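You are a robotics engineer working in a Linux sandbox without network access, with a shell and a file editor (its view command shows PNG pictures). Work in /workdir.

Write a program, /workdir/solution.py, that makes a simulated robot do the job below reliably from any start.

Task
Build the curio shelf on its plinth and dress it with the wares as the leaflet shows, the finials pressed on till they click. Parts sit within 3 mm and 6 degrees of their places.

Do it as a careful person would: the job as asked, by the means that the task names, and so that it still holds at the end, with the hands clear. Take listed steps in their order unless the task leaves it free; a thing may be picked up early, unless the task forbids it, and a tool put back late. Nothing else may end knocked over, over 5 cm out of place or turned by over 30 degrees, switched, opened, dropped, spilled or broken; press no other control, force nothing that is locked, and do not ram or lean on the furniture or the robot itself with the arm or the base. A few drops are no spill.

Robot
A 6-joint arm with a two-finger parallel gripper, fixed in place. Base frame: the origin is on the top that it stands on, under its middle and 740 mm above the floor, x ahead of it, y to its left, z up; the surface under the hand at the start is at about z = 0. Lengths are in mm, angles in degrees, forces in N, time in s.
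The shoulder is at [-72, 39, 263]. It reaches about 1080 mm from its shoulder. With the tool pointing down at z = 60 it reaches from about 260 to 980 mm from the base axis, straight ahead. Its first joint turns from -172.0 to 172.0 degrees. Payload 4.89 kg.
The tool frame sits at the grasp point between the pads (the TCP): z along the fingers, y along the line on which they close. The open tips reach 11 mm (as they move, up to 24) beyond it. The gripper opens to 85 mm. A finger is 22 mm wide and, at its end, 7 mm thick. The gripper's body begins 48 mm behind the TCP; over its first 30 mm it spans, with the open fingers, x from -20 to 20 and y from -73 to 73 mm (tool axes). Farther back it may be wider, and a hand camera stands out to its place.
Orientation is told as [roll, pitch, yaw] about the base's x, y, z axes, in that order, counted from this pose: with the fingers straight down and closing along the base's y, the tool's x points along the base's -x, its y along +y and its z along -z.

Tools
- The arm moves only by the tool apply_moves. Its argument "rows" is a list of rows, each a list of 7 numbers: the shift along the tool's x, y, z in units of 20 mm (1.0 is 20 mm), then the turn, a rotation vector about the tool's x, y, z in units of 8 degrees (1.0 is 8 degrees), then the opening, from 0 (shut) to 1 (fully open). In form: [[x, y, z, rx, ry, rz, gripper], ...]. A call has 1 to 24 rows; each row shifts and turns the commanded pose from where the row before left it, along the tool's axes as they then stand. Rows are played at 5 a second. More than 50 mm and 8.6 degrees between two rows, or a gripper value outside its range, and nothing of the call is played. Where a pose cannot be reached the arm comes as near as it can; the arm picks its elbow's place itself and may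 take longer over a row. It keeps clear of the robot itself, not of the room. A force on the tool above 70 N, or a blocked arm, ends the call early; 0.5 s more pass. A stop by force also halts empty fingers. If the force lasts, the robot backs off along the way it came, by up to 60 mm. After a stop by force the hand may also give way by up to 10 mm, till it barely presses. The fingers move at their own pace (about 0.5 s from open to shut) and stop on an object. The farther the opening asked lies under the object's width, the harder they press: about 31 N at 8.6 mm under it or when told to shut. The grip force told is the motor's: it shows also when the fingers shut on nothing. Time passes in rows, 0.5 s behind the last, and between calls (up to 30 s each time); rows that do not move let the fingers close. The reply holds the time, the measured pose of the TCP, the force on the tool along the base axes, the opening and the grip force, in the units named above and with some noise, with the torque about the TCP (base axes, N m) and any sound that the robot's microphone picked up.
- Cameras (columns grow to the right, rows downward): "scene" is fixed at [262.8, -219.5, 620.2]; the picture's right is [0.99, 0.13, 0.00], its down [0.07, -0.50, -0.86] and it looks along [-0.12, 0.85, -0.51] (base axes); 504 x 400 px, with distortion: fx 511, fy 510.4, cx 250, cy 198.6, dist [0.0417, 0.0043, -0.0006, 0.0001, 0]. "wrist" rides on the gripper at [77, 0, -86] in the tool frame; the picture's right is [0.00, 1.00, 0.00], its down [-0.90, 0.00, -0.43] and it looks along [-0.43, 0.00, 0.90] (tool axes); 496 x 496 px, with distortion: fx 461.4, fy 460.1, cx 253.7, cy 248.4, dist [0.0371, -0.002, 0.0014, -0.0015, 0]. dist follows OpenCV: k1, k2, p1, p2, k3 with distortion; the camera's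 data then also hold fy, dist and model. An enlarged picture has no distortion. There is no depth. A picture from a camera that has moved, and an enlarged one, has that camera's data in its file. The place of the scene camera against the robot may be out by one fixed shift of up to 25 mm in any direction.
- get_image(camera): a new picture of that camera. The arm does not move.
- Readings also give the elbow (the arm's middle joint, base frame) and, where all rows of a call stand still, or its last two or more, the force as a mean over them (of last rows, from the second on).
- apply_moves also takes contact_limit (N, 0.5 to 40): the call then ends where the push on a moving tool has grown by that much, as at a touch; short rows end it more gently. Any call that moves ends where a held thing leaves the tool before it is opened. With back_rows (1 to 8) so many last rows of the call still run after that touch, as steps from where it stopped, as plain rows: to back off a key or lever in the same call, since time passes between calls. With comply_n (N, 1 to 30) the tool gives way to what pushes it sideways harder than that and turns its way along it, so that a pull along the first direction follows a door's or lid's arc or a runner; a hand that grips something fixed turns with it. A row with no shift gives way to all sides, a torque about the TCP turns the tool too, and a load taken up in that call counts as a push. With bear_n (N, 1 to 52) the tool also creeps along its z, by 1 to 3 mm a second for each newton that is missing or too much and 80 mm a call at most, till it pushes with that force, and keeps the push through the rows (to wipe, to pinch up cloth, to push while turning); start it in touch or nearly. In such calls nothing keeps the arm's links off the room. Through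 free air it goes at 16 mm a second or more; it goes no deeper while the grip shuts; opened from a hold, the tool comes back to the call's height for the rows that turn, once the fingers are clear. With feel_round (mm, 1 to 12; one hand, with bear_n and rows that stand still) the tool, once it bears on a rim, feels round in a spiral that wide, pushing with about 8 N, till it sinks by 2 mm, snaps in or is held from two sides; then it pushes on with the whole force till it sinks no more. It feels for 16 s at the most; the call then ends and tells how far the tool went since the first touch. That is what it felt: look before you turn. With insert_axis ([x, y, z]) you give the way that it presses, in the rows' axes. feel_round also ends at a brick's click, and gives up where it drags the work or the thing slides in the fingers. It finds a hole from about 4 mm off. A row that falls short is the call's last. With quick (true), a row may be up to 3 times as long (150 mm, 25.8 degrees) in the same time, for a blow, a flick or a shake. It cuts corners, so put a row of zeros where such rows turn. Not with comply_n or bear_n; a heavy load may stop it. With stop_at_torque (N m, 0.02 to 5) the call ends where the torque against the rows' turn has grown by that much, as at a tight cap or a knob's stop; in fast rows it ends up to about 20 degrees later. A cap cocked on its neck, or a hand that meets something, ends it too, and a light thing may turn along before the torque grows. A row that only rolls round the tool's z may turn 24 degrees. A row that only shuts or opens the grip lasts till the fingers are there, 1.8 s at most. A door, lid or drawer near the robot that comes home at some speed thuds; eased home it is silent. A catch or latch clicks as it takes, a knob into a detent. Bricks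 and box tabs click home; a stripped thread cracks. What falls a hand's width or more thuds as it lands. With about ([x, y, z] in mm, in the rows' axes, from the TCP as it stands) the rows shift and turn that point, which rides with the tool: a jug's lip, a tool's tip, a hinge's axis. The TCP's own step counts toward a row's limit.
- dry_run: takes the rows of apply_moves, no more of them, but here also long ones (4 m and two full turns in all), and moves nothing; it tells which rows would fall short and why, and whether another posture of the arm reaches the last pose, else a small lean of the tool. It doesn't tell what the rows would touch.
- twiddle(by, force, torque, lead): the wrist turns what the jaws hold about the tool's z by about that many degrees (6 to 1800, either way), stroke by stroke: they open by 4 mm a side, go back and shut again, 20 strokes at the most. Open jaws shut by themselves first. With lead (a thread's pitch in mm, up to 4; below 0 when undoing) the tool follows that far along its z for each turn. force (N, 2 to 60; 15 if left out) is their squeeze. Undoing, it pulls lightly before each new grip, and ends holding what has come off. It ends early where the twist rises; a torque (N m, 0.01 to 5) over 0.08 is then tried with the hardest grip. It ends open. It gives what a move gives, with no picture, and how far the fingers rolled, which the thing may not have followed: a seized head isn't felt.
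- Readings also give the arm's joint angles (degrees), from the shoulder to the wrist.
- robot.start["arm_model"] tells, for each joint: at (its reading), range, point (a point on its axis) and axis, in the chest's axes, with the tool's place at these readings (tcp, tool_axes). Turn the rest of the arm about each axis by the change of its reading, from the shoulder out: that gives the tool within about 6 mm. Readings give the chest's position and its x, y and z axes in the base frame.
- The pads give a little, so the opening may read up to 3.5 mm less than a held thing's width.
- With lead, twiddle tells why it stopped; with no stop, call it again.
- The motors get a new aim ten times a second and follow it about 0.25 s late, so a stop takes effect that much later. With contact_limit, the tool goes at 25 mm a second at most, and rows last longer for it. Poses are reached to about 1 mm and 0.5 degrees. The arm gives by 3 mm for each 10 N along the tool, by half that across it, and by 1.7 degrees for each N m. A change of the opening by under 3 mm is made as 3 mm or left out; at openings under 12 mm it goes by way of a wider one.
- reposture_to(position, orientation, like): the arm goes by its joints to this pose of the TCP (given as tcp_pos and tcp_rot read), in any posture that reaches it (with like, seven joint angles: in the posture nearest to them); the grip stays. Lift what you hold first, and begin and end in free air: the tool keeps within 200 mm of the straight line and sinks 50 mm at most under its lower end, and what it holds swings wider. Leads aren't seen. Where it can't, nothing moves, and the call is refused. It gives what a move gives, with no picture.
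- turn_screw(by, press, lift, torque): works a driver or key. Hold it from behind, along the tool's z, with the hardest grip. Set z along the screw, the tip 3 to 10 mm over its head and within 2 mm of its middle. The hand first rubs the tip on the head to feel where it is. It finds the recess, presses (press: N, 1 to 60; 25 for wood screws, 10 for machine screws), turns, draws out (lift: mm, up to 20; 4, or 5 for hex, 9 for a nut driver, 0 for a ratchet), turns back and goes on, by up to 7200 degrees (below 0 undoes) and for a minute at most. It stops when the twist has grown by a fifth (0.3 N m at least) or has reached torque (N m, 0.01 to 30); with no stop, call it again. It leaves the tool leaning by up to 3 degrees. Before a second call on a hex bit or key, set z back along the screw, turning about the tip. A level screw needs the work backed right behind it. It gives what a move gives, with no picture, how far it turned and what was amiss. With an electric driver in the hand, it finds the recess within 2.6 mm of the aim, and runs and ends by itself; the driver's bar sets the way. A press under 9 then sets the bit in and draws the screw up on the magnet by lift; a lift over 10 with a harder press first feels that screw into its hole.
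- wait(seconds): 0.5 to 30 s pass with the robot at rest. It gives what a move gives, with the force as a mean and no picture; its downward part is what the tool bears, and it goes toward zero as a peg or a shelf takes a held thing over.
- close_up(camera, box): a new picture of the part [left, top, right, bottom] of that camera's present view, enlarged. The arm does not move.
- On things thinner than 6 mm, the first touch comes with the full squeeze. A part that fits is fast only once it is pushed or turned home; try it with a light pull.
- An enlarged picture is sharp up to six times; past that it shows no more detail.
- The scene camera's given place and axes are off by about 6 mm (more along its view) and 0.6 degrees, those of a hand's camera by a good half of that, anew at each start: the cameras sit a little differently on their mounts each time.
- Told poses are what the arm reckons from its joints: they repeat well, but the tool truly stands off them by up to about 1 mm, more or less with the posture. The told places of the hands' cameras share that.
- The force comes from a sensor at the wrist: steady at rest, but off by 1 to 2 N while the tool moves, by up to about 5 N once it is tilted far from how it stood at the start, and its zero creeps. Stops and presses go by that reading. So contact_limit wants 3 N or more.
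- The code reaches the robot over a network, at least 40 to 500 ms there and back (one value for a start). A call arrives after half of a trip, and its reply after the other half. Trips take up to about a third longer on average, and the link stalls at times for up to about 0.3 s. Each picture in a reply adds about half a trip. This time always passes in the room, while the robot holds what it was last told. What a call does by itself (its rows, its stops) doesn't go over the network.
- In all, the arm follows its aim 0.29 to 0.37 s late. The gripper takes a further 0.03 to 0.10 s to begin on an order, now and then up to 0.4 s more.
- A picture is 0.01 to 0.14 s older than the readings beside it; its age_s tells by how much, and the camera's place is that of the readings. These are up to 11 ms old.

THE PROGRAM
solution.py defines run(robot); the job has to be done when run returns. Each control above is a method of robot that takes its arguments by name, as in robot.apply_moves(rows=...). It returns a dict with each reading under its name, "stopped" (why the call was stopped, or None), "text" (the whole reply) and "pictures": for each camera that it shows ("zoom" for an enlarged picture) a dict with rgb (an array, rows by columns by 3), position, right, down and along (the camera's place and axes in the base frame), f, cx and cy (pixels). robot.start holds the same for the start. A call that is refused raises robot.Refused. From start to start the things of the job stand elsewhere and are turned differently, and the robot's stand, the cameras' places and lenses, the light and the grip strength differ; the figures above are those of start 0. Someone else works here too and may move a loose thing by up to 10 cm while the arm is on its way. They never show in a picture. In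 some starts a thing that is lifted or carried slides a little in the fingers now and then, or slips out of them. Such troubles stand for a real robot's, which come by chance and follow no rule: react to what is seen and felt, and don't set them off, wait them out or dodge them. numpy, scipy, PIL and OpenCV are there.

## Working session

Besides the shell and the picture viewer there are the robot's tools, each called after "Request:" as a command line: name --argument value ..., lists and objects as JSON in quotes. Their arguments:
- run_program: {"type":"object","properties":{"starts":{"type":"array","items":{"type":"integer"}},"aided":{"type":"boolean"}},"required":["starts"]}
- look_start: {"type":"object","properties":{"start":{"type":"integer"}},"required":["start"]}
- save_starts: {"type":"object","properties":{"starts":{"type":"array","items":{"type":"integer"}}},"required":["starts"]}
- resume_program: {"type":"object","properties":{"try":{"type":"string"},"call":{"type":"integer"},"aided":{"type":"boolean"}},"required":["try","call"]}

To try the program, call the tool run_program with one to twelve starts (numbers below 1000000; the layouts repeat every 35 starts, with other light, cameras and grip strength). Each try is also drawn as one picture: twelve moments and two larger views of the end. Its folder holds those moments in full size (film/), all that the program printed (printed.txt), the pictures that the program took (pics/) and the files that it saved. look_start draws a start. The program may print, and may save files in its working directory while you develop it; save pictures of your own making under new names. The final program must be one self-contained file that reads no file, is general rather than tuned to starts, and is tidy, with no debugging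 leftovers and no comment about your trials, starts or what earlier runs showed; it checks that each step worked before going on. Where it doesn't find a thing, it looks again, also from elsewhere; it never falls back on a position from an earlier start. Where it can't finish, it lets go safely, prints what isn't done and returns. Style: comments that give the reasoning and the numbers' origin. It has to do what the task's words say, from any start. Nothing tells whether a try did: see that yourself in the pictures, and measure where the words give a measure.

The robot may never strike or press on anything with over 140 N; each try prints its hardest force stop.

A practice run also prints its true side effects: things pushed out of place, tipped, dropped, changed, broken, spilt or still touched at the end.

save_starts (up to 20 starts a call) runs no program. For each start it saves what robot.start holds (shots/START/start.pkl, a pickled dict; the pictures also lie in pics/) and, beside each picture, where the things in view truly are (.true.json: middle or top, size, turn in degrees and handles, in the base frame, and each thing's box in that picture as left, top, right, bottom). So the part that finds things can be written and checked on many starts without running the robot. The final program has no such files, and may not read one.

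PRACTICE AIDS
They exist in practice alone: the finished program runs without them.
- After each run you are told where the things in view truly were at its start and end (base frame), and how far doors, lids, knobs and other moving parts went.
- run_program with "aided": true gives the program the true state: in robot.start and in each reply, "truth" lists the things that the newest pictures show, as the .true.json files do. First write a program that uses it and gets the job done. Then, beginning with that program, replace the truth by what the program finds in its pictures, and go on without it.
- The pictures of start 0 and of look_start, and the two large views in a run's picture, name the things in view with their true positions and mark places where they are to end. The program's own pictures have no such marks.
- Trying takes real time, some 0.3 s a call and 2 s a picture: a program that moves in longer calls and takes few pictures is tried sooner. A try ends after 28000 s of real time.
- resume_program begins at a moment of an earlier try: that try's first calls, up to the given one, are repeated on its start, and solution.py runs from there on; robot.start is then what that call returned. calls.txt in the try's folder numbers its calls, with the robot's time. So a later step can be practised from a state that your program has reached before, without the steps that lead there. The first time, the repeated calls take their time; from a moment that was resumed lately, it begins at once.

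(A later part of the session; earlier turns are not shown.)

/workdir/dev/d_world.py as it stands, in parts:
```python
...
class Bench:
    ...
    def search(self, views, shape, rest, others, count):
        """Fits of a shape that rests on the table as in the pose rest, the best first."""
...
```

```bash
cd /workdir/dev; sed -n 430,830p e_job.py
```

```text
            play = 1.2 if part.shape is TEAPOT else 0.6     # under half of what its seat leaves it
            T[:2, 3] += np.clip(0.6 * (plumb - T)[:2, 3], -play, play)
        return flat(T, T[2, 3])

    def measure_sway(self):
        """Measures the top board against the plinth, from all sides; from above it hides that."""
        top = next(p for p in self.parts if p.shape is TOP_BOARD)
        views = self.look_from_sides(carry(self.plinth.pose, 100 * Z), 400)
        foot, head = (fit(views, p.shape, p.pose, on_level(p.pose, 2, 0.1, 3, 1), self.things(p), 3)
                      for p in (self.plinth, top))
        dbg('SWAY',len(views),(inverse(foot.pose) @ head.pose - top.place)[:3, 3],*foot[1:],*head[1:])
        if len(views) > 2 and min(merit(foot), merit(head)) > 0.55:
            self.sway = shift(*(inverse(foot.pose) @ head.pose - top.place)[:2, 3], 0)

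    def look_round(self, part):
        """Makes sure that the part, and all that could have been put beside it, haven't moved."""
        middle = pose(carry(part.pose, part.shape.middle))
        if not self.face(middle[:3, 3], 400):
            return
        view = self.arm.look()
        for p in [p for p in self.loose() if apart(p.pose, middle) < 250]:
            if not self.refit(p, view):
                close = self.inspect(p, p.pose)
                if merit(close) > p.least_merit():
                    p.pose = close.pose
                else:
                    p.lose()
        if apart(self.plinth.pose, middle) < 300 and self.upset([self.plinth], [view]):
            self.find_shelf()

    # ---- Taking

    def take(self, part, grip):
        arm, shape = self.arm, part.shape
        tool = part.pose @ grip.hold
        self.tried.append(tool)
        arm.opening = grip.gap
        self.travel(drawn_back(tool, shape, part.pose), [tool, raised(tool, 30)])
        self.confirm(part)
        tool = part.pose @ grip.hold
        back = drawn_back(tool, shape, part.pose)
        self.follow(line(arm.aim, back, 10) + line(back, tool @ shift(0, 0, -45), 15))
        if self.move(tool, 4, contact_limit=5):
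            raise Trouble(f"the fingers met something on their way to the {part.name}")
        self.confirm(part, shaded=True)
        dbg(' at grip',difference(part.pose@grip.hold,arm.tool))
        if apart(part.pose @ grip.hold, arm.tool) > 1.5:
            self.move(part.pose @ grip.hold, 2, contact_limit=5)
        arm.set_fingers(0)
        dbg(' gap',arm.gap,grip.width,arm.force)
        # The pads give by up to 3.5 mm.
        if not -5 < arm.gap - grip.width < 3:
            arm.set_fingers(grip.gap)
            raise Trouble(f"the fingers didn't close on the {part.name} as they should")
        self.held, self.taken, part.refound = part, grip, False
        self.grip = inverse(arm.tool) @ squared(shape, part.pose, arm.tool)
        if part.stand is not None and apart(part.pose, part.stand) < 10:
            part.stand = part.pose
        # Slowly while a tenon or a rim may still catch.
        out, clear = raised(arm.aim, 12), raised(arm.aim, 30)
        self.follow(line(arm.aim, out, 3) + line(out, clear, 9) + [clear])
        self.see_held(arm.look(shape, arm.tool @ self.grip))

    def reach_for(self, part, tool, by):
        """Brings the shut fingers to pose tool at the part, ready to go on by a shift."""
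        touch = inverse(part.pose) @ tool
        height = max(30, carry(part.pose, part.shape.corners)[:, 2].max() - tool[2, 3])
        dbg('== slide',part.name,part.pose[:3,3],tool[:3,3],by,np.degrees(posture(tool)[3:]).round())
        self.arm.opening = 0
        self.travel(raised(tool, height), [tool, shift(*by) @ tool])
        self.confirm(part)
        tool = part.pose @ touch
        if self.move(tool, 5, contact_limit=5):
            raise Trouble(f"the fingers met something on their way to the {part.name}")
        return tool

    def push(self, part, tool, by, goal):
        """Pushes a part along with the side of the fingers. It may turn or roll as it goes."""
        self.shoved.append((self.push, part.pose, unit(by)))
        tool = self.reach_for(part, tool, by)
        self.move(shift(*by) @ tool, 4, contact_limit=6)
        part.pose = goal
        self.move(pose(30 * Z - 4 * unit(by)) @ self.arm.aim, 5)
        part.lose()

    def draw(self, part, tool, by):
        """Draws a flat part along with the fingertips: rubber holds wood better than wood does."""
        arm, height = self.arm, 3
        self.shoved.append((self.draw, part.pose, unit(by)))
        tool = raised(self.reach_for(part, raised(tool, height), by), -height)
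        rest = arm.force
        for T in [tool] * 5 + line(tool, shift(*by) @ tool, 5):
            push = arm.force - rest
            dbg('  slide',height,(arm.tool-tool)[:3,3],push)
            height += np.clip(0.2 * (push[2] - 7), -2, 1)       # 7 N; the arm gives 0.3 mm for each
            if np.hypot(*push[:2]) > 10 or self.follow([raised(T, height)]):
                break
        part.pose = shift(*(arm.tool - tool)[:2, 3], 0) @ part.pose
        self.move(raised(arm.aim, 30 - height), 5)

    # ---- Placing

    def line_up(self, locate, height):
        """Brings the held part to height mm over the pose that locate(view) gives it.

        Returns the hand's pose that seats it. Part and seat are measured in the same picture,
        so the errors of camera and arm drop out.
        """
        for look in range(4):
            view = self.arm.look()
            self.see_held(view)
            now = view.tool @ self.grip
            seat = nearest_like(self.held.shape, locate(view), now)
            tool, miss = seat @ inverse(self.grip), difference(raised(seat, height), now)
            dbg(' miss',miss)
            # The hand itself comes to rest up to 0.7 mm off its aim.
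            if look and np.hypot(*miss[:2]) < 1 and np.abs(miss[3:]).max() < 0.8:
                break
            if self.room([raised(tool, height)]) < 0:
                raise Trouble(f"the {self.held.name} has slid too far in the fingers")
            self.follow(line(self.arm.aim, raised(tool, height), 6, 3) + [raised(tool, height)])
        return tool

    def feel_down(self, tool, seated):
        """Lowers the hand to pose tool by feel, giving way where a chamfer leads the part aside.

        Returns whether it got to under seated mm from there. Some 5 N on a board's free end would
        tip it up, so the push is kept under 4 N; the arm gives by about 0.3 mm for each newton.
        """
        arm, heights = self.arm, []
        self.follow([arm.aim] * 3)
        rest = arm.force
        while len(heights) < 6 or heights[-6] - heights[-1] > 0.5:
            push = arm.force - rest
            heights.append(arm.tool[2, 3] - tool[2, 3])
            if push[2]>1 or np.hypot(*push[:2])>.6: dbg('  feel',heights[-1],tool[:3,:3].T@(arm.tool-tool)[:3,3],tool[:3,:3].T@push)
            if heights[-1] < -1 or heights[-1] < seated and push[2] > 2:
                break
            if self.held.shape in WARES and push[2] < 1.5:
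                # Nothing guides a ware on its way, and the force's noise would lead it astray.
                aside = 0.5 * (tool - arm.tool)[:2, 3]
            else:
                aside = np.clip(0.35 * push[:2], -0.6, 0.6) * (np.hypot(*push[:2]) > 0.5)
            self.follow([shift(*aside, np.clip(0.4 * (push[2] - 3.8), -1.2, 0.5)) @ arm.aim] * 3)
        dbg(' down',heights[-1],difference(tool,arm.tool),arm.force-rest,len(heights))
        return heights[-1] < seated

    def lower(self, locate):
        """Lets the held part down into its seat; where it catches, again a little to one side."""
        part = self.held
        above = entry_depth(part.shape) + 3
        for dx, dy in ((0, 0), (0, 0), (2, 0), (-2, 0), (0, 2), (0, -2)):
            tool = self.line_up(locate, above) @ self.grip @ shift(dx, dy, 0) @ inverse(self.grip)
            self.move(raised(tool, above), 3)
            # A finial's last millimetres need the firm push; a lid that catches stays 5 mm up.
            if self.feel_down(tool, 4 if part.shape in (FINIAL, LID) else 2):
                return
            self.move(raised(self.arm.aim, 10), 3)
        self.shelf_lost = True
        raise Trouble(f"the {part.name} doesn't go into its place")

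    def press(self, part, offset):
        """Presses a finial onto its pin with one fingertip, and returns whether it clicked.

        It stands outside the uprights, where a push of 8 N tips the boards up. So the hand is
        rolled till the other fingertip hangs 3 mm over the top board's middle, to hold that down.
        A push beside the axis would cant the finial and jam it, and a rolled fingertip bears with
        its inner edge: that edge is put on the axis, or offset mm outside it.
        """
        arm, top = self.arm, carry(part.pose, FINIAL.high * Z)
        outward = heading(self.plinth.pose[:3, 0] * (part.place[0, 3] + 20))
        roll = np.degrees(np.arcsin((FINIAL.high[2] + RECESS_DEPTH - 3) / (FULL_GAP + 7.5)))
        tools = [hand_pose(top, outward - 90 * side) @ turn(X, -side * roll)
                 @ shift(0, side * (offset - FULL_GAP / 2), -finger_reach(FULL_GAP))
                 for side in (1, -1)]
        arm.set_fingers(FULL_GAP)
        tool = min(tools, key=lambda T: abs(posture(T)[5]) + 10 * (self.room([raised(T, 15)]) < 5))
        self.travel(raised(tool, 25), [tool])
        self.move(raised(tool, 3), 6, contact_limit=5)
        fingertip, clicks, rest = carry(inverse(tool), top), arm.clicks, arm.force[2]
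        # Each step adds some 2.5 N, which both tips share; the click takes about 14 on the finial.
        for _ in range(30):
            # The arm gives sideways too: keep over the pin.
            stray = (top - carry(arm.tool, fingertip))[:2]
            self.follow([shift(*0.6 * stray, -1.5) @ arm.aim])
            if arm.clicks > clicks or arm.force[2] - rest > 42:
                break
        dbg(' press',offset,arm.force[2]-rest,arm.clicks-clicks)
        eased = raised(tool, 3)
        self.follow(line(arm.aim, eased, 1.5) + line(eased, raised(tool, 30), 9))
        return arm.clicks > clicks

    def let_go(self):
        """Opens the fingers and draws them back along their own line."""
        arm, part = self.arm, self.held
        part.pose, self.held = arm.tool @ self.grip, None
        arm.set_fingers(self.taken.gap)
        self.move(drawn_back(arm.aim, part.shape, part.pose), 10)

    def put_home(self, part, goal):
        """Puts the held part in its place on the shelf, and checks that it sits there."""
        arm, shape = self.arm, part.shape
        hover = raised(goal @ inverse(self.grip), entry_depth(shape) + SAG + 8)
        if shape in BOARDS:
            # A board hides what is under it, so the shelf is measured from beside it.
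            sides = [hover @ shift(0, y, 0) for y in (-60, 60)]
            self.travel(max(sides, key=lambda T: self.room([T])))
            view = arm.look()
            self.see_held(view)
            self.see_shelf(view)
            seat = nearest_like(shape, self.seat(part), goal)
            self.move(raised(seat, entry_depth(shape) + SAG + 8) @ inverse(self.grip), 15)
        else:
            self.travel(hover)
        self.lower(lambda view: self.seat(part, view))
        self.let_go()

        view = arm.look()
        seat, spin = self.seat(part, view), 7 if shape is TEAPOT else 2
        found = track(view, shape, seat,
                      lambda slide: on_level(seat, slide, slide, 2 * slide, spin * slide),
                      self.things(part), [seat @ turn(axis, 9) for axis in (X, -X, Y, -Y)])
        part.pose = nearest_like(shape, found.pose, seat)
        dbg(' placed',difference(seat, part.pose),*found[1:])
        if merit(found) < part.least_merit() or not self.sits_well(part):
            part.lose()
            raise Trouble(f"the {part.name} doesn't seem to sit well")
        self.finish(part)

    def sits_well(self, part):
        seat = self.seat(part)
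        miss = np.abs(difference(seat, nearest_like(part.shape, part.pose, seat)))
        if part.shape in BOARDS + UPRIGHTS:
            # Slots leave no choice of place, but a tenon may catch.
            return np.hypot(*miss[:2]) < 3 and miss[2] < 2 and miss[3:].max() < 1.5
        if part.shape is LID:
            # Nor does the teapot's mouth; caught on its rim the lid stays 2 mm up and leans.
            return np.hypot(*miss[:2]) < 3 and miss[2] < 2.5 and miss[3:].max() < 3.5
        # The task allows 3 mm and 6 degrees; the rest is left for the errors of measuring.
        return np.hypot(*miss[:2]) < 2 and miss[2] < 3 and miss[3:].max() < 3.5

    def finish(self, part):
        """Marks a part that sits in its place as done; a finial only once it has clicked."""
        part.pose, part.refound = nearest_like(part.shape, part.pose, self.seat(part)), False
        if part.shape is FINIAL:
            part.pose = self.seat(part)
            if not any(self.press(part, offset) for offset in (0.3, 1.5, -1)):
                raise Trouble(f"the {part.name} didn't click")
        part.done = True
        # Pressing the finials on racks the shelf by up to the play of its four storeys of joints.
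        if part.shape is FINIAL and all(p.done for p in self.parts if p.shape is FINIAL):
            self.measure_sway()

    def put_aside(self, part, goal):
        """Puts the held part down at a pose on the table, or in the rack."""
        arm = self.arm
        self.travel(raised(goal @ inverse(self.grip), 45))
        if goal[2, 3] > 10 and part.shape in UPRIGHTS:
            self.lower(lambda view: goal)
        else:
            with contextlib.suppress(Trouble):      # however it sits, the touch will tell
                self.see_held(arm.look(part.shape, arm.tool @ self.grip))
            tool = nearest_like(part.shape, goal, arm.aim @ self.grip) @ inverse(self.grip)
            near = raised(tool, 6)
            self.follow(line(arm.aim, near, 4) + line(near, raised(tool, -2), 1.5), contact_limit=4)
            dbg(' aside',difference(tool,self.arm.tool),self.arm.force)
        self.let_go()
        part.pose = nearest_like(part.shape, goal, part.pose)
        rolls = 3 < tilt_of(part.shape, goal)[1] < tilts(part.shape)[0] - 3
        if rolls or not self.refit(part, arm.look(part.shape, part.pose)):
            part.lose()

    def put_down(self):
        """Rids the hand of the part that it holds, standing it up if that can be done."""
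        part, shape = self.held, self.held.shape
        with contextlib.suppress(Trouble):
            self.see_held(self.arm.look())
        standing, lying = (Y, 0), (tilt_of(shape, self.arm.tool @ self.grip)[0], tilts(shape)[0])
        # Failing those, more or less as it hangs from a plumb hand: it then settles by itself.
        axis, tilt = tilt_of(shape, hand_pose((0, 0, 0), 0) @ self.grip)
        for rest in (standing, lying, (axis, tilt / 3), (axis, tilt)):
            for goals in self.parking(part, resting(shape, *rest)):
                move = self.best_move(part, None, goals, 62)
                if move:
                    with contextlib.suppress(Trouble):
                        self.put_aside(part, move[1])
                    if not self.held:
                        return
                    self.back_off()
        raise Trouble(f"there is no place to put down the {part.name}")

    def back_off(self):
        """Draws the hand back: with a load straight up, with bare fingers along their line."""
        aim = self.arm.aim
        self.move(raised(aim, 20) if self.held else aim @ shift(0, 0, -45), 5, contact_limit=15)

    # ---- The whole

    def bring(self, part, grip, goal, put):
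        dbg('==',part.name,put.__name__,part.pose[:3,3],goal[:3,3],np.degrees(posture(part.pose@grip.hold)[3:]).round(),np.degrees(posture(goal@grip.hold)[3:]).round())
        self.take(part, grip)
        put(part, goal)

    def advance(self, part):
        """One try at getting the part into its place, or to where it can be taken better."""
        if self.shelf_lost:
            self.find_shelf()
        if self.held:
            self.put_down()
        if part in self.loose():
            self.look_round(part)
        # The part that is due gets a second search; the others may yet turn up.
        while lost := [p for p in self.parts if p.pose is None and p.searches < 1 + (p is part)]:
            self.find_again(lost[0])
        due = not self.ahead_of(part)
        if part.pose is None:
            if due:
                raise DeadEnd(f"the {part.name} is not to be seen")
        elif part.refound and due and self.sits_well(part):
            self.finish(part)
        elif step := self.next_step(part):
            step()
        elif due and part.refound:
            raise DeadEnd(f"there is no way to take the {part.name}")
        elif due:
            part.lose()
            raise Trouble(f"the {part.name} needs a closer look")

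    def work_on(self, part, finished, attempts):
        """Tries so often at most to get on with the part, till finished() is true."""
        self.tried, self.shoved = [], []
        for _ in range(attempts):
            if finished():
                return
            dbgsnap(self)
            try:
                self.advance(part)
            except DeadEnd:
                raise
            except Exception as trouble:    # a fit that breaks down may well work on new pictures
                dbg('TROUBLE',trouble,'' if isinstance(trouble,Trouble) else 'CRASH '+traceback.format_exc())
                print(f"Trying again: {trouble}.")
                with contextlib.suppress(Trouble):
                    self.back_off()

    def needs_help(self, part):
        """Whether something has to be done now for a part that is due later."""
        return self.held or (not part.searches if part.pose is None else self.next_step(part))

    def inspect_shelf(self):
        """Looks into the finished shelf from its front and its back."""
        middle = carry(self.plinth.pose, 110 * Z)
        front = heading(self.plinth.pose[:3, 1]) - heading(middle - WAIST)
        views = [self.arm.look() for yaw in (front, front + 180)
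                 if self.face(middle, 400, yaw + np.array([0, 25, -25, 50, -50]), (-35, -20, 0))]
        dbg('inspect',len(views))
        for part in self.upset(self.parts, views):
            dbg('UPSET',part.name)
            part.lose()

    def build(self):
        # A part that has been upset is due again, so there may be more rounds than parts.
        for _ in range(len(self.parts) + 8):
            part = next((p for p in self.parts if not p.done), None)
            if part is None:
                return
            for later in self.loose():
                self.work_on(later, lambda: later is part or not self.needs_help(later), 5)
            self.work_on(part, lambda: part.done or self.ahead_of(part), ATTEMPTS)
            if not (part.done or self.ahead_of(part)):
                raise DeadEnd(f"the {part.name} couldn't be put in its place")
            if all(p.done for p in self.parts):
                self.inspect_shelf()

    def withdraw(self):
        """Leaves the hand empty and high up."""
        with contextlib.suppress(Trouble):
            if self.held:
                self.put_down()
        with contextlib.suppress(Trouble):
            if self.held:       # for want of a better place, on whatever is under it
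                self.move(raised(self.arm.aim, -self.arm.aim[2, 3]), 5, contact_limit=4)
                self.let_go()
        with contextlib.suppress(Trouble):
            self.travel(hand_pose(self.point(500, 430), self.bearing))


def run(robot):
    job = Job(Arm(robot))
    try:
        job.survey()
        job.build()
    except Exception as reason:     # whatever stops the work, the hand has to end empty and clear
        dbg('STOP','' if isinstance(reason,DeadEnd) else 'CRASH '+traceback.format_exc())
        print(f"Stopping: {reason}.")
    job.withdraw()
    missing = [p.name for p in job.parts if not p.done]
    print(f"Not in place: {', '.join(missing)}." if missing else "The shelf is built and dressed.")
```

```bash
cd /workdir/dev; cat d_world.py
```

```text
# ------------------------------------------------------------------------------------------------
# The kit, and finding it on the table
# ------------------------------------------------------------------------------------------------

class Trouble(Exception):
    """A step can't go on as planned, but may be tried again."""


class DeadEnd(Exception):
    """The job can't be finished."""


class Part:
    """A part of the kit: where it is (None while unknown), and its place in the plinth's frame."""

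    def __init__(self, name, shape, x=0, z=0):
        self.name, self.shape, self.place = name, shape, shift(x, 0, z)
        self.pose = self.last_seen = None
        self.stand = None       # an upright's place in the rack
        self.done, self.searches = False, 0
        self.refound = False    # whether it has been searched for and found, and not touched since

    def lose(self):
        self.last_seen, self.pose = carry(self.pose, self.shape.middle), None
        self.done, self.searches = False, 0

    def least_merit(self):
        """How well the part has to fit a close picture to count as being where it is expected.

        A board that has been moved along its length, or a toppled finial, still fits by half.
        One that has been searched for may lie where it shows badly.
        """
        return GOOD_MERIT if self.refound else 0.55 if self.shape in WARES else 0.7


def leaflet_steps():
    """The parts in the leaflet's order; x runs to the right as one faces the name plate."""
    return [Part("left medium upright", MEDIUM, -120, 22),
            Part("middle medium upright", MEDIUM, 0, 22),
            Part("tallest upright", TALLEST, 120, 22),
            Part("red cup", RED_CUP, -60, 22 - RECESS_DEPTH),
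            Part("vase", VASE, 62, 22 - RECESS_DEPTH),
            Part("long board", LONG_BOARD, -48, 82),
            Part("tall upright", TALL, -92, 92),
            Part("white cup", WHITE_CUP, -44, 92 - RECESS_DEPTH),
            Part("lower short upright", SHORT, 24, 92),
            Part("short board", SHORT_BOARD, 73, 132),
            Part("upper short upright", SHORT, 52, 142),
            Part("blue cup", BLUE_CUP, 88, 142 - RECESS_DEPTH),
            Part("top board", TOP_BOARD, -20, 182),
            Part("left finial", FINIAL, -20 - PIN_X, 192),
            Part("right finial", FINIAL, -20 + PIN_X, 192),
            Part("teapot", TEAPOT, -20, 192 - RECESS_DEPTH),
            Part("lid", LID, -20, 192 - RECESS_DEPTH + LID_SEAT)]


GOOD_MERIT = 0.38
SHEET = Shape("dark", [block((-1300, 1300), (-1300, 1300), (-100, 0))])
SAG = 12        # about as far as a part may slide down between the pads at once


def merit(found):
    """One number for a fit. True ones reach 0.6 to 0.95; look-alikes mostly stay under 0.45."""
    return found.support * min(1, found.fill / 0.75) * min(1, found.seen / 40)


def distinct(shape, poses):
    """The poses, without those that lie in the same place as an earlier one."""
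    middles = [carry(T, shape.middle) for T in poses]
    return [T for i, T in enumerate(poses)
            if all(np.linalg.norm(middles[i] - m) > 12 for m in middles[:i])]


def both_ways(shape, T):
    """T, and T turned end for end: a rough outline hardly tells which way round a thing lies."""
    middle = pose(carry(T, shape.middle))
    return [T] if is_spun(shape, T) else [T, middle @ turn(Z, 180) @ inverse(middle) @ T]


def faces(T, point):
    """Whether a point lies before a leaflet at pose T, so that it can be read from there."""
    return angle_between(carry(inverse(T), point) * (1, 1, 0), -Y) < 45


def rival_poses(shape, T):
    """Poses that a distant picture can't tell from T."""
    if shape is TEAPOT:
        return [T @ turn(Z, yaw) for yaw in range(0, 360, 24)]
    return both_ways(shape, T)


class Clutter:
    """Whatever else stands about, as a map of cells that are taken up to one height."""

    CELL, CORNER, CELLS = 5, np.array([-1300, -1300]), 520

    def __init__(self, taken, height):
        self.away = distance_transform_edt(~taken) * self.CELL if taken.any() else taken + 1e3
        self.low, self.high = np.r_[self.CORNER, 0], np.r_[-self.CORNER, height]
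        outlines = cv2.findContours(np.uint8(taken), cv2.RETR_EXTERNAL, cv2.CHAIN_APPROX_SIMPLE)[0]
        self.solids = [np.array([(*xy, z) for xy in outline[:, 0] * self.CELL + self.CORNER
                                 for z in (0, height)]) for outline in outlines]

    def depth(self, points):
        cells = ((points[:, :2] - self.CORNER) / self.CELL).round().astype(int)
        column, row = np.clip(cells, 0, self.CELLS - 1).T
        return -np.maximum(self.away[row, column], points[:, 2] - self.high[2])

    @classmethod
    def level(cls, views, images, z):
        return sum(view.level(image, z, cls.CORNER, cls.CELL, cls.CELLS)
                   for view, image in zip(views, images))

    @classmethod
    def table_outline(cls, views):
        """The corners of the rectangle round the table top."""
        table = cls.level(views, [v.mask("table") for v in views], 0) > 0.6
        table = cv2.morphologyEx(table.astype(np.uint8), cv2.MORPH_OPEN, np.ones((7, 7)))
        outline = max(cv2.findContours(table, cv2.RETR_EXTERNAL, cv2.CHAIN_APPROX_SIMPLE)[0],
                      key=cv2.contourArea)
        return cv2.boxPoints(cv2.minAreaRect(outline)) * cls.CELL + cls.CORNER

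    @classmethod
    def mapped(cls, views, known, outline):
        """Maps of unknown things. A cell is free from the height at which table shows in it."""
        unknown = [v.usable * v.apart_from(known) for v in views]
        table = [v.mask("table") * u for v, u in zip(views, unknown)]
        on_table = cv2.fillConvexPoly(np.zeros((cls.CELLS,) * 2, np.uint8),
                                      ((outline - cls.CORNER) / cls.CELL).astype(np.int32), 1)
        taken = (cls.level(views, unknown, 0) > 0.9) & (cv2.erode(on_table, np.ones((7, 7))) > 0)
        maps = []
        for z, height in ((0, 35), (30, 70), (65, 110)):
            taken &= cls.level(views, table, z) < 0.4
            taken = cv2.morphologyEx(taken.astype(np.uint8), cv2.MORPH_OPEN, np.ones((3, 3))) > 0
            maps.append((cls(taken, height), np.eye(4)))
        return maps


def walls(outline):
    """What the arm keeps out of, round the table.

    The robot stands at a free corner, and walls run along the edges far from it. Furniture may
    stand beyond the other two; next to the robot, whose own links need the room, there is none.
    """
    wall = Shape("white", [block((10, 300), (-1500, 1500), (0, 1500))])
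    furniture = Shape("dark", [block((150, 600), (450 * way, 1500 * way), (0, 1500))
                               for way in (1, -1)])
    for a, b in zip(outline, np.roll(outline, -1, axis=0)):
        out = unit((a + b) / 2 - outline.mean(0))
        yield wall if a @ out > 550 else furniture, turn(Z, heading(out)) @ shift(a @ out, 0, 0)


class Bench:
    """What is known of the table, and the moves and looks that keep it up to date."""

    def __init__(self, arm):
        self.arm, self.parts = arm, leaflet_steps()
        self.plinth = Part("plinth", PLINTH)
        self.rack = Part("rack", RACK)
        self.leaflet = Part("leaflet", LEAFLET)
        self.fixed, self.outline = [(STAND, np.eye(4))], None
        self.clutter = [(Clutter(np.zeros((Clutter.CELLS,) * 2, bool), 0), np.eye(4))]
        self.held = self.grip = None        # the part in the hand, and its pose in the tool frame
        self.shaken = False                 # whether a fall may have upset other things
        self.shelf_lost = False             # whether there are signs that the plinth has been moved
        # The scene camera is aimed at the work.
        scene = arm.robot.start["pictures"]["scene"]
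        eye, along = np.array(scene["position"]), np.array(scene["along"])
        self.bearing = heading(eye - along * eye[2] / along[2] - WAIST)

    def point(self, radius, z=0, turned=0):
        """A point so far from the robot towards the work, or at a bearing turned from that."""
        return carry(shift(*WAIST[:2], z) @ turn(Z, self.bearing + turned), radius * X)

    def things(self, *without):
        if self.held:
            self.held.pose = self.arm.tool @ self.grip
        everything = [self.plinth, self.rack, self.leaflet] + self.parts
        return [(p.shape, p.pose) for p in everything if p.pose is not None and p not in without]

    def obstacles(self, *without):
        return self.things(self.held, *without) + self.fixed + self.clutter

    def loose(self):
        """The parts that lie on the table."""
        return [p for p in self.parts if p.pose is not None and p is not self.held
                and lowest(p.shape, p.pose) < 4]

    # ---- Getting about

    def hand(self):
        """The gap between the fingers, and points all over what they hold."""
        if self.held:
            return self.arm.gap, carry(self.grip, self.held.shape.skin)
        return self.arm.opening, NO_LOAD

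    def room(self, poses):
        """The least room for the hand as it is now, with its load, at these poses."""
        gap, load = self.hand()
        return hand_clearance(poses, gap, self.obstacles(), load)

    def sight(self, part, T, tool):
        """The share of the part at pose T that other things leave in sight of the hand's camera."""
        points, eye = carry(T, part.shape.core[:40]), (tool @ MOUNT)[:3, 3]
        hidden = [shape.hides(carry(inverse(U), points), carry(inverse(U), eye), 0)
                  for shape, U in self.things(part)]
        return 1 - np.any(hidden, axis=0).mean()

    def clear_routes(self, start, goal, gap, load, obstacles):
        # Any loose part may have been moved since it was seen, so cross above the tallest of them.
        tallest = max([10] + [p.shape.high[2] for p in self.loose() if p.shape not in UPRIGHTS])
        aloft = obstacles + [(SHEET, shift(0, 0, tallest - 8))]

        def room(poses):
            return hand_clearance(poses, gap, obstacles, load)

        def room_aloft(poses):
            """A load may sag in the fingers on the way."""
            sagged = [raised(T, -SAG) for T in poses[::2]] if len(load) else []
            return hand_clearance(poses + sagged, gap, aloft, load)
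        return routes(start, goal, room, room_aloft)

    def has_way(self, T, gap, load, obstacles):
        """Whether a clear way leads from pose T to the free air high over the work."""
        above = hand_pose(self.point(550, 430), self.bearing)
        return any(self.clear_routes(T, above, gap, load, obstacles))

    def way_to(self, goal, then=()):
        """A clear path to goal, from where the arm can go on to the poses then; or None."""
        start, step = self.arm.aim, 30 if self.held else 45
        for A, B in self.clear_routes(start, goal, *self.hand(), self.obstacles()):
            over = sweep(A, B, step)
            if self.arm.reaches([A, *over[::-(len(over) // 8 + 1)][::-1], goal, *then]):
                # The arm lags by a third of a second: a still row stops it cutting a corner.
                legs = line(start, A, step), over, line(B, goal, step)
                return [T for leg in legs for T in leg + leg[-1:]]
            dbg('dry run fails')
        return None

    def follow(self, path, **options):
        """Plays a path and returns why it stopped short, or None. A lost load is a Trouble."""
        gap = self.arm.gap
        stop = self.arm.play(path, **options)
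        if stop: dbg('stop',stop[:90],self.arm.tool[:3,3],self.arm.force,self.arm.gap)
        if self.held and (self.arm.gap < gap - 4 or stop and "left" in stop):
            part = self.held
            self.arm.set_fingers(0)
            dbg('DROP',self.held.name,stop,self.arm.gap,(self.arm.tool@self.grip)[:3,3])
            if self.arm.gap > 3:        # a tapered part can slide a long way and still be held
                raise Trouble(f"the {part.name} slid in the fingers")
            self.held, self.shaken, part.pose = None, True, self.arm.tool @ self.grip
            part.lose()
            raise Trouble(f"the {part.name} slipped out of the fingers")
        return stop

    def move(self, goal, step, **options):
        """Goes straight to goal, in rows of step mm, and settles there."""
        return self.follow(line(self.arm.aim, goal, step) + [goal], **options)

    def travel(self, goal, then=()):
        path = self.way_to(goal, then)
        if path is None:
            raise Trouble("there is no clear way for the arm")
        if self.follow(path):
            raise Trouble("the arm was stopped on its way")

    def face(self, point, distance, yaws=(0, 35, -35, 70, -70, 110, -110, 150, -150),
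             leans=(0, -15, 15, -30, 30)):
        """Aims the camera at point, from the first free one of these directions (0 is outward)."""
        if not self.held and hand_clearance([self.arm.aim], FULL_GAP, self.obstacles()) > 20:
            self.arm.opening = FULL_GAP     # open fingers hide less of the picture's middle
        outward = heading(point - WAIST)
        for further, lean, yaw in itertools.product((0, 80), leans, yaws):
            T = look_pose(point, outward + yaw, distance + further, lean)
            if arm_at(T)[1] > 6 and self.room([T]) > 20:
                path = self.way_to(T)
                if path and not self.follow(path):
                    return True
        return False

    # ---- Finding things

    def sweep_views(self, offsets, rings):
        """Pictures from high up, at these bearings from the work's, on (radius, lean) rings."""
        views = []
        for radius, lean in rings:
            # Right of -92 degrees the stand's post is in the forearm's way.
            bearings = np.unique(np.maximum(self.bearing + np.array(offsets), -92))
            if heading(self.arm.aim[:3, 3] - WAIST) > bearings.mean():
                bearings = bearings[::-1]
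            for bearing in bearings:
                T = hand_pose(self.point(radius, 430, bearing - self.bearing), bearing, lean)
                path = self.way_to(T) if self.room([T]) > 20 else None
                if path and not self.follow(path):
                    views.append(self.arm.look())
        return views

    def first_sweep(self):
        return self.sweep_views((-50, -25, 0, 25, 50), ((500, 0), (430, 22)))

    def second_sweep(self):
        return self.sweep_views((-62, -37, -12, 12, 37, 62), ((680, 8), (480, 12)))

    def search(self, views, shape, rest, others, count):
        """Fits of a shape that rests on the table as in the pose rest, the best first."""
        if not views:
            return []
        # From one yaw to the next the shape's ends move by about 9 mm.
        step = 360 if is_spun(shape, rest) else np.clip(500 / shape.radius, 3, 30)
        yaws = np.arange(0, 360, step)
        # The leaflet hides all behind it, so only its foot marks its place clearly.
        probe = LEAFLET_FOOT if shape is LEAFLET else shape
        likely = (T for T in candidates(views, probe, rest, self.point(600), 750, yaws, others)
                  if inside(self.outline, T[:3, 3]) > 0.2 * probe.radius - 5)
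        fits = [fit(views, shape, U, on_level(U, 0.3, 0.1), others, 5 + shape.radius / 20)
                for T in itertools.islice(likely, count) for U in both_ways(probe, T)]
        return sorted(fits, key=merit, reverse=True)

    def inspect(self, part, T):
        """Takes a close picture of what seems to be the part at pose T, and fits it there."""
        if not self.face(carry(T, part.shape.middle), 220 + 0.5 * part.shape.radius):
            return Fit(T, 0.0, 0.0, 0.0)
        view = self.arm.look(part.shape, T)
        return max((fit([view], part.shape, U, on_level(U), self.things(part), 6)
                    for U in rival_poses(part.shape, T)), key=merit)

    def find(self, part, views):
        """Looks for a part as the kit is laid out. A close picture has to agree."""
        fits = self.search(views, part.shape, usual_rest(part.shape), self.things(), 4)
        for T in distinct(part.shape, [f.pose for f in fits if merit(f) > 0.35])[:3]:
            close = self.inspect(part, T)
            dbg('find',part.name,T[:2,3].round(),'close',close.pose[:3,3],heading(close.pose[:3,0]),*close[1:])
            if merit(close) > GOOD_MERIT:
                part.pose = close.pose
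                return

    def look_from_sides(self, point, distance, *enlarged):
        """Pictures of a point from four sides, or as many of them as the arm can get to."""
        yaws = np.array([-135, -45, 45, 135]) * (1 if posture(self.arm.aim)[5] > 0 else -1)
        return [self.arm.look(*enlarged) for yaw in yaws
                if self.face(point, distance, (yaw, yaw + 25, yaw - 25))]

    def can_rest(self, shape, T, others):
        """Whether a part can be at pose T: in nothing, and steady on the table or on something."""
        skin, core = carry(T, shape.skin), carry(T, shape.core)
        within = sum((s.depth(carry(inverse(U), core)) > 0).mean() for s, U in others
                     if (shape, s) != (LID, TEAPOT))
        # Things of the same size and colour may stand about; they were there before.
        if within > 0.15 or (self.clutter[0][0].depth(core) >= 0).mean() > 0.6:
            return False
        # A ware has many ways to lie on the bare table; a flat part lies on a face.
        steady = shape not in BOARDS + UPRIGHTS or np.abs(T[2, :3]).max() > 0.98
        return (steady and abs(skin[:, 2].min()) < 4
                or clearance(skin, self.things() + self.clutter) < 4)

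    def search_anyhow(self, views, shape, centre, radius, hints, others):
        """Fits of a shape in any pose near centre, the best first; hints are poses to try too."""
        if len(views) < 2:
            return []
        freedom, fits = (5, 5, 5, 10, 10, 10), []
        poses = tumbled(views, shape, centre, radius, others, self.clutter)
        # A round ware shows few edges when it stands on its foot or rim, and so scores low there.
        rests = [resting(shape, Y, tilt) for tilt in (0, tilts(shape)[0])]
        poses += [pose(carry(T, shape.middle) - carry(rest, shape.middle)) @ rest
                  for T in distinct(shape, poses)[:2] for rest in rests if is_spun(shape, rest)]
        for T in hints + poses:
            found = fit(views, shape, T, freedom, others, 4)
            if 0.4 < merit(found) < 0.85:       # it may have settled on some of the edges only
                found = max(found, fit(views, shape, found.pose, freedom, others, 8), key=merit)
            dbg('  anyhow',carry(found.pose,shape.middle),found.pose[2,:3],*found[1:],self.can_rest(shape,found.pose,others))
            if merit(found) > 0.35 and self.can_rest(shape, found.pose, others):
                fits.append(found)
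        # A pose that is mostly hidden may fit well by chance.
        return sorted(fits, key=lambda f: (0.4 - merit(f)) * np.sqrt(f.seen))

    def pick_out(self, part, views, spot, others):
        """The pose of a part that lies anyhow near a spot, from far views, then close; or None."""
        shape, fits = part.shape, []
        # What falls near its place, or near the rack, may well have dropped in.
        places = [T for T in (part.pose, self.plinth.pose @ part.place, part.stand)
                  if T is not None and (T is part.pose or plan_distance(T[:3, 3], spot) < 60)]
        hints = [raised(T, height) for T in places for height in (0, 8)]
        guesses = [f.pose for f in self.search_anyhow(views, shape, spot, 170, hints, others)]
        for T in distinct(shape, guesses[:1] + places + distinct(shape, guesses)[1:3]):
            if all(merit(f) < 0.8 for f in fits):
                middle = carry(T, shape.middle)
                close = self.look_from_sides(middle, 230 + shape.radius, shape, T)
                dbg('close',part.name,middle,len(close))
                close += views if len(close) < 2 else []    # at the end of its reach
                likely = both_ways(shape, T) + hints
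                fits += self.search_anyhow(close, shape, middle, 20, likely, others)[:1]
        found = max(fits, key=merit, default=None)
        if found is None or merit(found) < 0.58:
            return None
        dbg('FOUND',part.name,carry(found.pose,shape.middle),found.pose[2,:3],merit(found))
        return right_way_up(shape, levelled(shape, found.pose))

    def upset(self, parts, views):
        """Those of the parts that the views show not to be where they were."""
        def has_moved(p):
            found = fit(views, p.shape, p.pose, (2, 2, 2, 2, 2, 2), self.things(p), 3)
            moved = np.linalg.norm(carry(found.pose - p.pose, p.shape.middle))
            dbg('  check',p.name,moved,*found[1:])
            # From this far, woodwork that hasn't moved scores 0.7 and more, and wares 0.6.
            least = 0.55 if p.shape.colour == "wood" else 0.4
            return found.seen > 100 and (merit(found) < least or moved > 5.5)
        # A finial that has clicked is fast.
        return [p for p in parts if not (p.done and p.shape is FINIAL) and has_moved(p)]

    def woodwork(self):
        """The plinth with the boards and uprights built on it, and the shape of them all."""
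        wood = [self.plinth] + [p for p in self.parts if p.done and p.shape in BOARDS + UPRIGHTS]
        return wood, joined([(p.shape, p.place) for p in wood])

    def move_shelf(self, T):
        """Notes that the plinth, with all that stands on it, is at pose T."""
        change = T @ inverse(self.plinth.pose)
        for p in [self.plinth] + [p for p in self.parts if p.done]:
            p.pose = change @ p.pose

    def find_shelf(self):
        """Looks for the shelf round where it stood: someone may have moved it by up to 10 cm."""
        (wood, shape), T, self.shelf_lost = self.woodwork(), self.plinth.pose, False
        views = self.look_from_sides(carry(T, shape.middle), 480)
        if not views:
            return
        others = self.things(*wood, *(p for p in self.parts if p.done))
        yaws = heading(T[:3, 0]) + np.arange(-60, 61, 3)
        likely = candidates(views, shape, np.eye(4), T[:3, 3], 130, yaws, others)
        found = max((fit(views, shape, U, on_level(U, 0.3, 0.1), others, 12)
                     for U in (T, *itertools.islice(likely, 4))), key=merit)
        dbg('SHELF',difference(T,found.pose),*found[1:])
        if merit(found) > 0.5:
            self.move_shelf(found.pose)

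    def find_near(self, part, spot):
        """Looks for a part round a spot, and for any that its fall has upset there."""
        views = self.look_from_sides(spot * (1, 1, 0.5), 420)
        dbg('near',part.name,spot,len(views))
        if self.upset([self.plinth], views):
            self.find_shelf()
        near = [p for p in self.parts
                if self.shaken and p.pose is not None and plan_distance(p.pose[:3, 3], spot) < 250]
        doubtful, self.shaken = self.upset(near, views), False
        # A small shape may fit a piece of a larger one, but not the other way round.
        for p in sorted([part, *doubtful], key=lambda p: -p.shape.radius):
            # One that was only covered passes the test once the thing on it is known.
            if p is not part and not self.upset([p], views):
                doubtful.remove(p)
            elif (T := self.pick_out(p, views, spot, self.things(*doubtful))) is not None:
                p.pose, p.done, p.refound = T, False, True
                doubtful = [other for other in doubtful if other is not p]
        for p in self.upset(doubtful, views):
            dbg('UPSET',p.name)
            p.lose()
        return part.pose is not None

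    def find_again(self, part):
        """Looks for a lost part round where it was last seen, then all over the table."""
        part.searches += 1
        if part.last_seen is not None and self.find_near(part, part.last_seen):
            return
        shape, views = part.shape, self.first_sweep() + self.second_sweep()
        fits = [found for tilt in (0, tilts(shape)[0])
                for found in self.search(views, shape, resting(shape, Y, tilt), self.things(), 8)
                if merit(found) > 0.3 and self.can_rest(shape, found.pose, self.things())]
        for T in distinct(shape, [f.pose for f in sorted(fits, key=merit, reverse=True)])[:3]:
            if self.find_near(part, carry(T, shape.middle)):
                return

    def find_fixtures(self, views):
        """Finds plinth, leaflet and full rack, and returns the merit of the poorest of the fits."""
        known, least = [], 1
        for thing in (self.plinth, self.leaflet, self.rack):
            shape = FULL_RACK if thing is self.rack else thing.shape
            if thing is not self.plinth or not self.arm.optics.calibrated:
                fits = self.search(views, shape, np.eye(4), known, 6)
                if shape is LEAFLET:    # its outline is much the same from behind
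                    fits = [f for f in fits if faces(f.pose, self.plinth.pose[:3, 3])]
                dbg('find',shape.colour,[round(float(merit(f)),2) for f in fits[:3]])
                if not fits:
                    return 0
                thing.pose, least = flat(fits[0].pose), min(least, merit(fits[0]))
            known.append((shape, thing.pose))
        uprights = [p for p in self.parts if p.shape in UPRIGHTS]
        for shape, T in zip(RACK_ORDER, RACK_PLACES):
            part = next(p for p in uprights if p.shape is shape)
            part.pose = part.stand = self.rack.pose @ T
            uprights.remove(part)
        return least

    def find_parts(self, views):
        """Finds what hasn't been found yet, the large things first: they then mask the pictures."""
        for part in sorted(self.parts, key=lambda p: -p.shape.radius):
            if part.pose is None:
                self.find(part, views)
        return all(p.pose is not None for p in self.parts)

    def survey(self):
        """The first look round: the table and its walls, the kit, and what else stands there."""
        arm = self.arm
        # An arm that starts beyond the post has to swing clear of it before it draws in.
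        start = posture(arm.aim)
        if start[0] < np.radians(-105):
            arm.play(sweep(arm.aim, from_posture(np.r_[np.radians(-100), start[1:]]), 45))
        views = self.first_sweep() or [arm.look()]
        arm.optics.learn_table(views, self.point(450))
        self.outline = Clutter.table_outline(views)
        self.fixed += walls(self.outline)
        dbg('table',self.outline.round().tolist(),[T[:2,3].round().tolist() for s,T in self.fixed[1:]])
        # True fits score from 0.45 up while the camera's mount is unknown, and 0.7 thereafter.
        if self.find_fixtures(views) < 0.42:
            views += self.second_sweep()
            if self.find_fixtures(views) < 0.25:
                raise DeadEnd("the plinth, the rack or the leaflet is not to be seen")
        self.study_plinth()
        if self.find_fixtures(views) < 0.6 or not self.find_parts(views):
            views += self.second_sweep()
            self.find_fixtures(views)
            self.find_parts(views)
        for part in self.parts:
            if part.pose is None:
                self.find_again(part)
        self.clutter = Clutter.mapped(views, self.things(), self.outline)

    def study_plinth(self):
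        """Looks at the plinth from all sides, to calibrate the camera and find the name plate."""
        T = self.plinth.pose
        along = heading(T[:3, 0]) - heading(T[:3, 3] - WAIST)
        yaws = sorted((along + k * 90 + 180) % 360 - 180 for k in range(4))
        views = [self.arm.look() for yaw, distance in zip(yaws, (300, 230, 300, 230))
                 if self.face(carry(T, 22 * Z), distance, (yaw, yaw + 20, yaw - 20), (0, -15, -30))]
        # A mount that is 8 mm off sets views from opposite sides 16 mm apart.
        for reach in (20, 8):
            T = calibrate(self.arm.optics, views, PLINTH, T, self.things(self.plinth), reach)

        def plate(U):
            """How much less red the pictures are where the plate would be: it is brass."""
            points = carry(U, NAME_PLATE)
            shown = [1 - v.sample(v.mask("wood"), v.project(points)[0]).mean() for v in views
                     if carry(inverse(U), v.camera[:3, 3])[1] < -85]
            return np.mean(shown) if shown else 0.5
        dbg('mount',difference(np.eye(4),self.arm.optics.mount_error),'plate',plate(T),plate(T@turn(Z,180)),len(views),'offset',self.arm.offset)
        T = max(T, T @ turn(Z, 180), key=plate)
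        self.plinth.pose = fit(views, PLINTH, T, on_level(T), self.things(self.plinth), 2).pose

    def free_spots(self, part):
        """Bare places in easy reach where the part could be put down: roomy ones near it first."""
        scored, obstacles = [], self.obstacles(part)
        for turned, radius in itertools.product(range(-60, 61, 4), range(380, 760, 30)):
            spot = self.point(radius, 0, max(turned, -80 - self.bearing))
            edge = inside(self.outline, spot)
            # Past 120 mm round the part even a leaning hand has no use for more room.
            reach = 80 + part.shape.radius
            room = min(edge, reach + clearance(np.array([[*spot[:2], 5, reach]]), obstacles))
            if room > min(part.shape.radius, 30) + 20 and edge > part.shape.radius + 40:
                scored.append((0.05 * np.linalg.norm(spot - part.pose[:3, 3]) - room, spot))
        spots = []
        for _, spot in sorted(scored, key=lambda pair: pair[0]):
            if all(np.linalg.norm(spot - other) > 80 for other in spots):
                spots.append(spot)
        return spots[:5]
```

```bash
cd /workdir/dev; grep -n "teapot" ../runs/060_start152/trace.txt | head -5; awk '/== teapot/{f=1} f' ../runs/060_start152/trace.txt | cut -c1-200 | head -90
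```

```text
11:[55] find teapot [ 105. -682.] close [ 105.65 -682.11   -0.11] -31.40 0.94 0.98499614 488.53
91:[189]  refit teapot [-0.27 -0.6  -0.14  0.06  0.04 -0.3 ] 0.79 0.9937689 489.10
134:[244]  refit teapot [-0.29  1.74 -0.19  0.   -0.01 -0.19] 0.70 0.95991856 302.99
180:[308]  refit teapot [ 0.18 -1.51  0.09  0.07  0.04  0.25] 0.71 0.9869596 483.68
422:[702]  refit teapot [ 0.19  0.42 -0.15 -0.01 -0.    0.11] 0.82 0.9767928 481.86
[702] == teapot put_home [ 105.51 -681.97   -0.5 ] [ 257.24 -592.67  189.49] [  0.  90. -66.] [-0. 90. 12.]
[705]  refit teapot [ 0.04  0.13  0.69 -0.03 -0.05 -0.01] 0.97 0.9533777 456.63
[708]  refit teapot [-0.16 -0.16  0.55 -0.03  0.02 -0.03] 0.95 0.9453745 295.12
[708]  at grip [-0.25 -0.42 -0.12 -0.03 -0.37 -0.08]
[709]  gap 62.50 63 [ 0.37 -0.93  0.82]
[711]  held [ 0.12 -0.63  0.01  0.19  0.18 -2.72] 0.87 0.9585525 240.00
[713] stop stopped in row 6: the held thing left the tool; the commanded pose is now the measured one [ 105.98 -681.47  203.96] [ 0.1 -1.3  0.4] 0.00
[714] DROP teapot stopped in row 6: the held thing left the tool; the commanded pose is now the measured one 0.00 [ 105.77 -681.7   178.46]
[714] TROUBLE the teapot slipped out of the fingers 
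[727] near teapot [ 100.97 -678.34  203.2 ] 4
[727]   check plinth 1.59 0.80 0.99370855 2289.09
[727]   check left medium upright 1.13 0.86 0.9973343 246.30
[727]   check middle medium upright 1.71 0.85 1.0 231.43
[727]   check tallest upright 1.21 0.85 1.0 769.55
[727]   check red cup 1.35 0.86 0.6501871 301.40
[727]   check vase 0.66 0.67 0.8570046 269.27
[727]   check long board 1.47 0.92 0.98611873 1115.96
[727]   check tall upright 1.37 0.93 0.9734858 276.32
[727]   check white cup 1.54 0.82 0.95738816 482.22
[727]   check lower short upright 0.79 0.84 1.0 176.76
[727]   check short board 0.94 0.84 0.9626775 1528.91
[727]   check upper short upright 0.93 0.85 1.0 201.70
[727]   check blue cup 1.73 0.92 0.92649674 447.70
[727]   check top board 0.61 0.90 0.992915 2226.56
[727]   check lid 0.51 0.76 1.0 557.76
[727]   anyhow [ 214.73 -820.41   23.09] [0.07 0.07 1.  ] 0.73 0.9965031 1742.96 True
[727]   anyhow [ 202.51 -822.74   24.56] [-0.03 -0.03  1.  ] 0.64 0.98656034 1847.22 True
[727]   anyhow [ 202.26 -820.71   23.93] [ 0.05 -0.16  0.99] 0.62 0.9822572 1849.15 True
[727]   anyhow [ 210.57 -811.46   29.59] [-0.13  0.06  0.99] 0.46 0.9745227 1837.14 True
[727]   anyhow [ 200.31 -806.68   44.01] [-0.79  0.57  0.24] 0.40 0.9279107 1656.61 False
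[727]   anyhow [ 207.38 -813.49   38.77] [-0.74  0.02  0.67] 0.32 0.9816202 1743.21 True
[727]   anyhow [ 203.89 -808.66   35.62] [-0.56  0.82 -0.11] 0.33 0.975646 1446.86 True
[727]   anyhow [ 207.22 -810.83   35.55] [-0.65  0.7  -0.3 ] 0.36 0.9880786 1402.69 True
[727]   anyhow [ 208.66 -815.3    24.47] [-0.26 -0.92 -0.3 ] 0.47 0.98435074 1087.69 False
[727]   anyhow [ 199.91 -804.99   37.16] [ 0.02  0.2  -0.98] 0.27 0.90057904 1209.42 False
[739] close teapot [ 214.73 -820.41   23.09] 4
[739]   anyhow [ 214.58 -818.83   24.8 ] [0.09 0.12 0.99] 0.59 0.9832865 1903.45 True
[739]   anyhow [ 210.61 -818.9    23.02] [0.14 0.01 0.99] 0.18 0.9632916 1891.74 True
[739]   anyhow [ 214.55 -818.74   24.8 ] [0.11 0.1  0.99] 0.59 0.983918 1911.26 True
[739]   anyhow [ 202.76 -821.16   25.13] [ 0.05 -0.09  0.99] 0.56 0.97917247 1910.09 True
[739]   anyhow [ 214.42 -818.5    25.94] [-0.07  0.1   0.99] 0.58 0.97920907 1915.32 True
[739]   anyhow [ 214.55 -819.52   25.53] [ 0.02 -0.01  1.  ] 0.58 0.9856087 1900.90 True
[751] close teapot [ 202.51 -822.74   24.56] 4
[751]   anyhow [ 202.86 -821.23   26.12] [-0.1  -0.02  0.99] 0.55 0.97968984 1906.50 True
[751]   anyhow [ 206.53 -822.14   23.59] [ 0.06 -0.04  1.  ] 0.13 0.94799113 1886.61 True
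[751]   anyhow [ 214.48 -818.82   24.87] [0.12 0.08 0.99] 0.60 0.98534113 1907.09 True
[751]   anyhow [ 202.71 -820.98   25.33] [ 0.06 -0.11  0.99] 0.56 0.97854465 1888.83 True
[751]   anyhow [ 202.63 -819.78   26.35] [-0.11 -0.1   0.99] 0.55 0.97883844 1911.26 True
[751] FOUND teapot [ 214.48 -818.82   24.87] [0.12 0.08 0.99] 0.60
[751] == teapot put_home [ 206.11 -822.      2.76] [ 257.24 -592.67  189.49] [-2. 89. 64.] [ 8. 91. -5.]
[754]  refit teapot [-0.   -0.07 -0.22  0.   -0.   -0.05] 0.52 0.98826116 478.68
[757]  refit teapot [-0.56 -0.94 -0.75  0.05 -0.01  0.07] 0.55 0.9856415 432.49
[757]  at grip [-0.37  0.35 -1.34 -0.03  0.12  0.03]
[758]  gap 62.00 63 [ 0.6  -0.55  1.12]
[760]  held [ 1.35 -0.28 -1.   -0.9   0.08  0.73] 0.61 0.98731494 373.89
[763]  held [-0.15 -0.04  0.2  -0.12 -0.01  0.41] 0.57 0.98973334 341.14
[763]  shelf [-0.29 -0.28  0.15 -0.    0.   -0.04] 1.00 0.99853754 474.12
[763]  bearer [-0.26 -0.11 -0.06 -0.   -0.    0.05] 1.00 1.0 284.06
[763]  miss [ 0.82  0.03 16.37  0.02 -0.05  0.17]
[765]  held [-0.24 -0.09  0.22 -0.1  -0.08 -0.14] 0.65 0.98473966 348.86
[765]  shelf [ 0.3   0.15  0.15 -0.01  0.01 -0.04] 0.98 1.0 454.80
[765]  bearer [ 0.09 -0.02  0.11 -0.   -0.01  0.04] 0.97 0.9990645 270.95
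[765]  miss [ 0.28 -0.03  0.3  -0.1  -0.21 -0.  ]
[768]   feel 4.34 [ 0.28 -0.09 -4.34] [ 0.88 -0.51 -0.67]
[769]   feel 3.24 [ 0.25 -0.19 -3.24] [ 1.1  -0.78 -0.75]
[770]   feel 2.94 [-0.   -0.14 -2.97] [ 1.22 -0.35 -2.43]
[771]   feel 2.94 [ 0.18  0.   -2.94] [ 0.45 -0.32 -3.07]
[772]   feel 2.94 [ 0.16  0.1  -2.95] [ 0.54 -0.19 -3.2 ]
[773]   feel 2.94 [ 0.16  0.1  -2.95] [ 0.48 -0.14 -3.16]
[774]   feel 2.94 [ 0.16  0.1  -2.95] [ 0.44 -0.07 -3.17]
[775]  down 2.94 [ 0.38 -0.06 -2.82  0.1  -0.19  0.04] [ 0.65 -0.17  5.16] 8
[777]  held [-0.43 -0.24  0.12  0.06  0.06  1.19] 0.60 0.9829324 359.96
[777]  shelf [ 0.74  0.07  0.32 -0.02  0.01  0.08] 0.99 0.9998788 455.32
[777]  bearer [ 0.39  0.1  -0.04 -0.01 -0.02  0.06] 0.94 1.0 274.10
[777]  miss [-2.04 -0.81  3.77 -0.01 -0.06  1.07]
[779]  held [-0.05 -0.01  0.03 -0.08 -0.15  0.23] 0.59 0.97627765 359.65
[779]  shelf [-0.03 -0.23 -0.12 -0.01  0.    0.02] 0.97 1.0 449.12
[779]  bearer [-0.06 -0.   -0.09 -0.01 -0.01 -0.03] 0.94 1.0 273.31
[779]  miss [ 0.11  0.23 -1.03 -0.12 -0.19  0.37]
[784]   feel 3.33 [ 0.36  0.12 -3.31] [ 0.8  -0.15 -3.26]
[785]   feel 3.23 [ 0.45  0.14 -3.19] [ 0.37  0.22 -3.26]
[786]   feel 3.13 [ 0.34  0.12 -3.11] [ 0.35  0.23 -3.8 ]
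[787]   feel 3.13 [ 0.34  0.12 -3.11] [ 0.29  0.26 -3.84]
[788]   feel 3.13 [ 0.34  0.12 -3.11] [ 0.25  0.27 -3.84]
[789]  down 3.13 [ 0.34  0.12 -3.11 -0.2   0.03 -0.34] [ 0.22 -0.2   3.85] 8
[791]  held [ 0.   -0.1   0.14 -0.04 -0.34  0.06] 0.58 0.9762279 339.66
[791]  shelf [ 0.29  0.19  0.11 -0.02  0.   -0.  ] 0.98 0.9998334 446.58
[791]  bearer [ 0.05  0.07 -0.06 -0.01 -0.01  0.02] 0.96 1.0 265.12
[791]  miss [-0.51 -0.14  6.01  0.18 -0.2   0.42]
[793]  held [ 0.21 -0.   -0.03 -0.04 -0.45 -0.03] 0.62 0.977072 355.48
```

```bash
cd /workdir/dev; python3 - <<'E'
import glob,re,collections
import numpy as np
d=collections.defaultdict(list)
for f in sorted(glob.glob('../runs/05[4-9]_*/trace.txt')+glob.glob('../runs/060_*/trace.txt')):
    name=None
    for l in open(f):
        m=re.search(r'== (.*) put_',l)
        if m: name=m.group(1)
        m=re.search(r' gap ([\d.]+) ([\d.]+)',l)
        if m: d[(name.split()[-1],m.group(2))].append(float(m.group(1)))
for k,v in sorted(d.items()):
    v=np.array(v); print(k,len(v),np.percentile(v,[0,5,50,95,100]).round(1))
E
```

```text
('board', '58') 209 [57.9 57.9 58.  58.1 58.1]
('cup', '46.50') 1 [46.4 46.4 46.4 46.4 46.4]
('cup', '48') 180 [45.9 46.  47.1 47.7 47.7]
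('finial', '15') 310 [14.  14.7 14.8 15.  15.2]
('finial', '23') 16 [22.7 22.7 22.8 23.1 23.1]
('lid', '10') 65 [12.7 12.7 12.8 13.  13. ]
('teapot', '63') 67 [60.7 60.8 62.4 62.6 62.7]
('upright', '58') 365 [57.9 57.9 58.  58.1 58.1]
('vase', '47') 61 [45.1 45.2 46.8 47.6 47.7]
```

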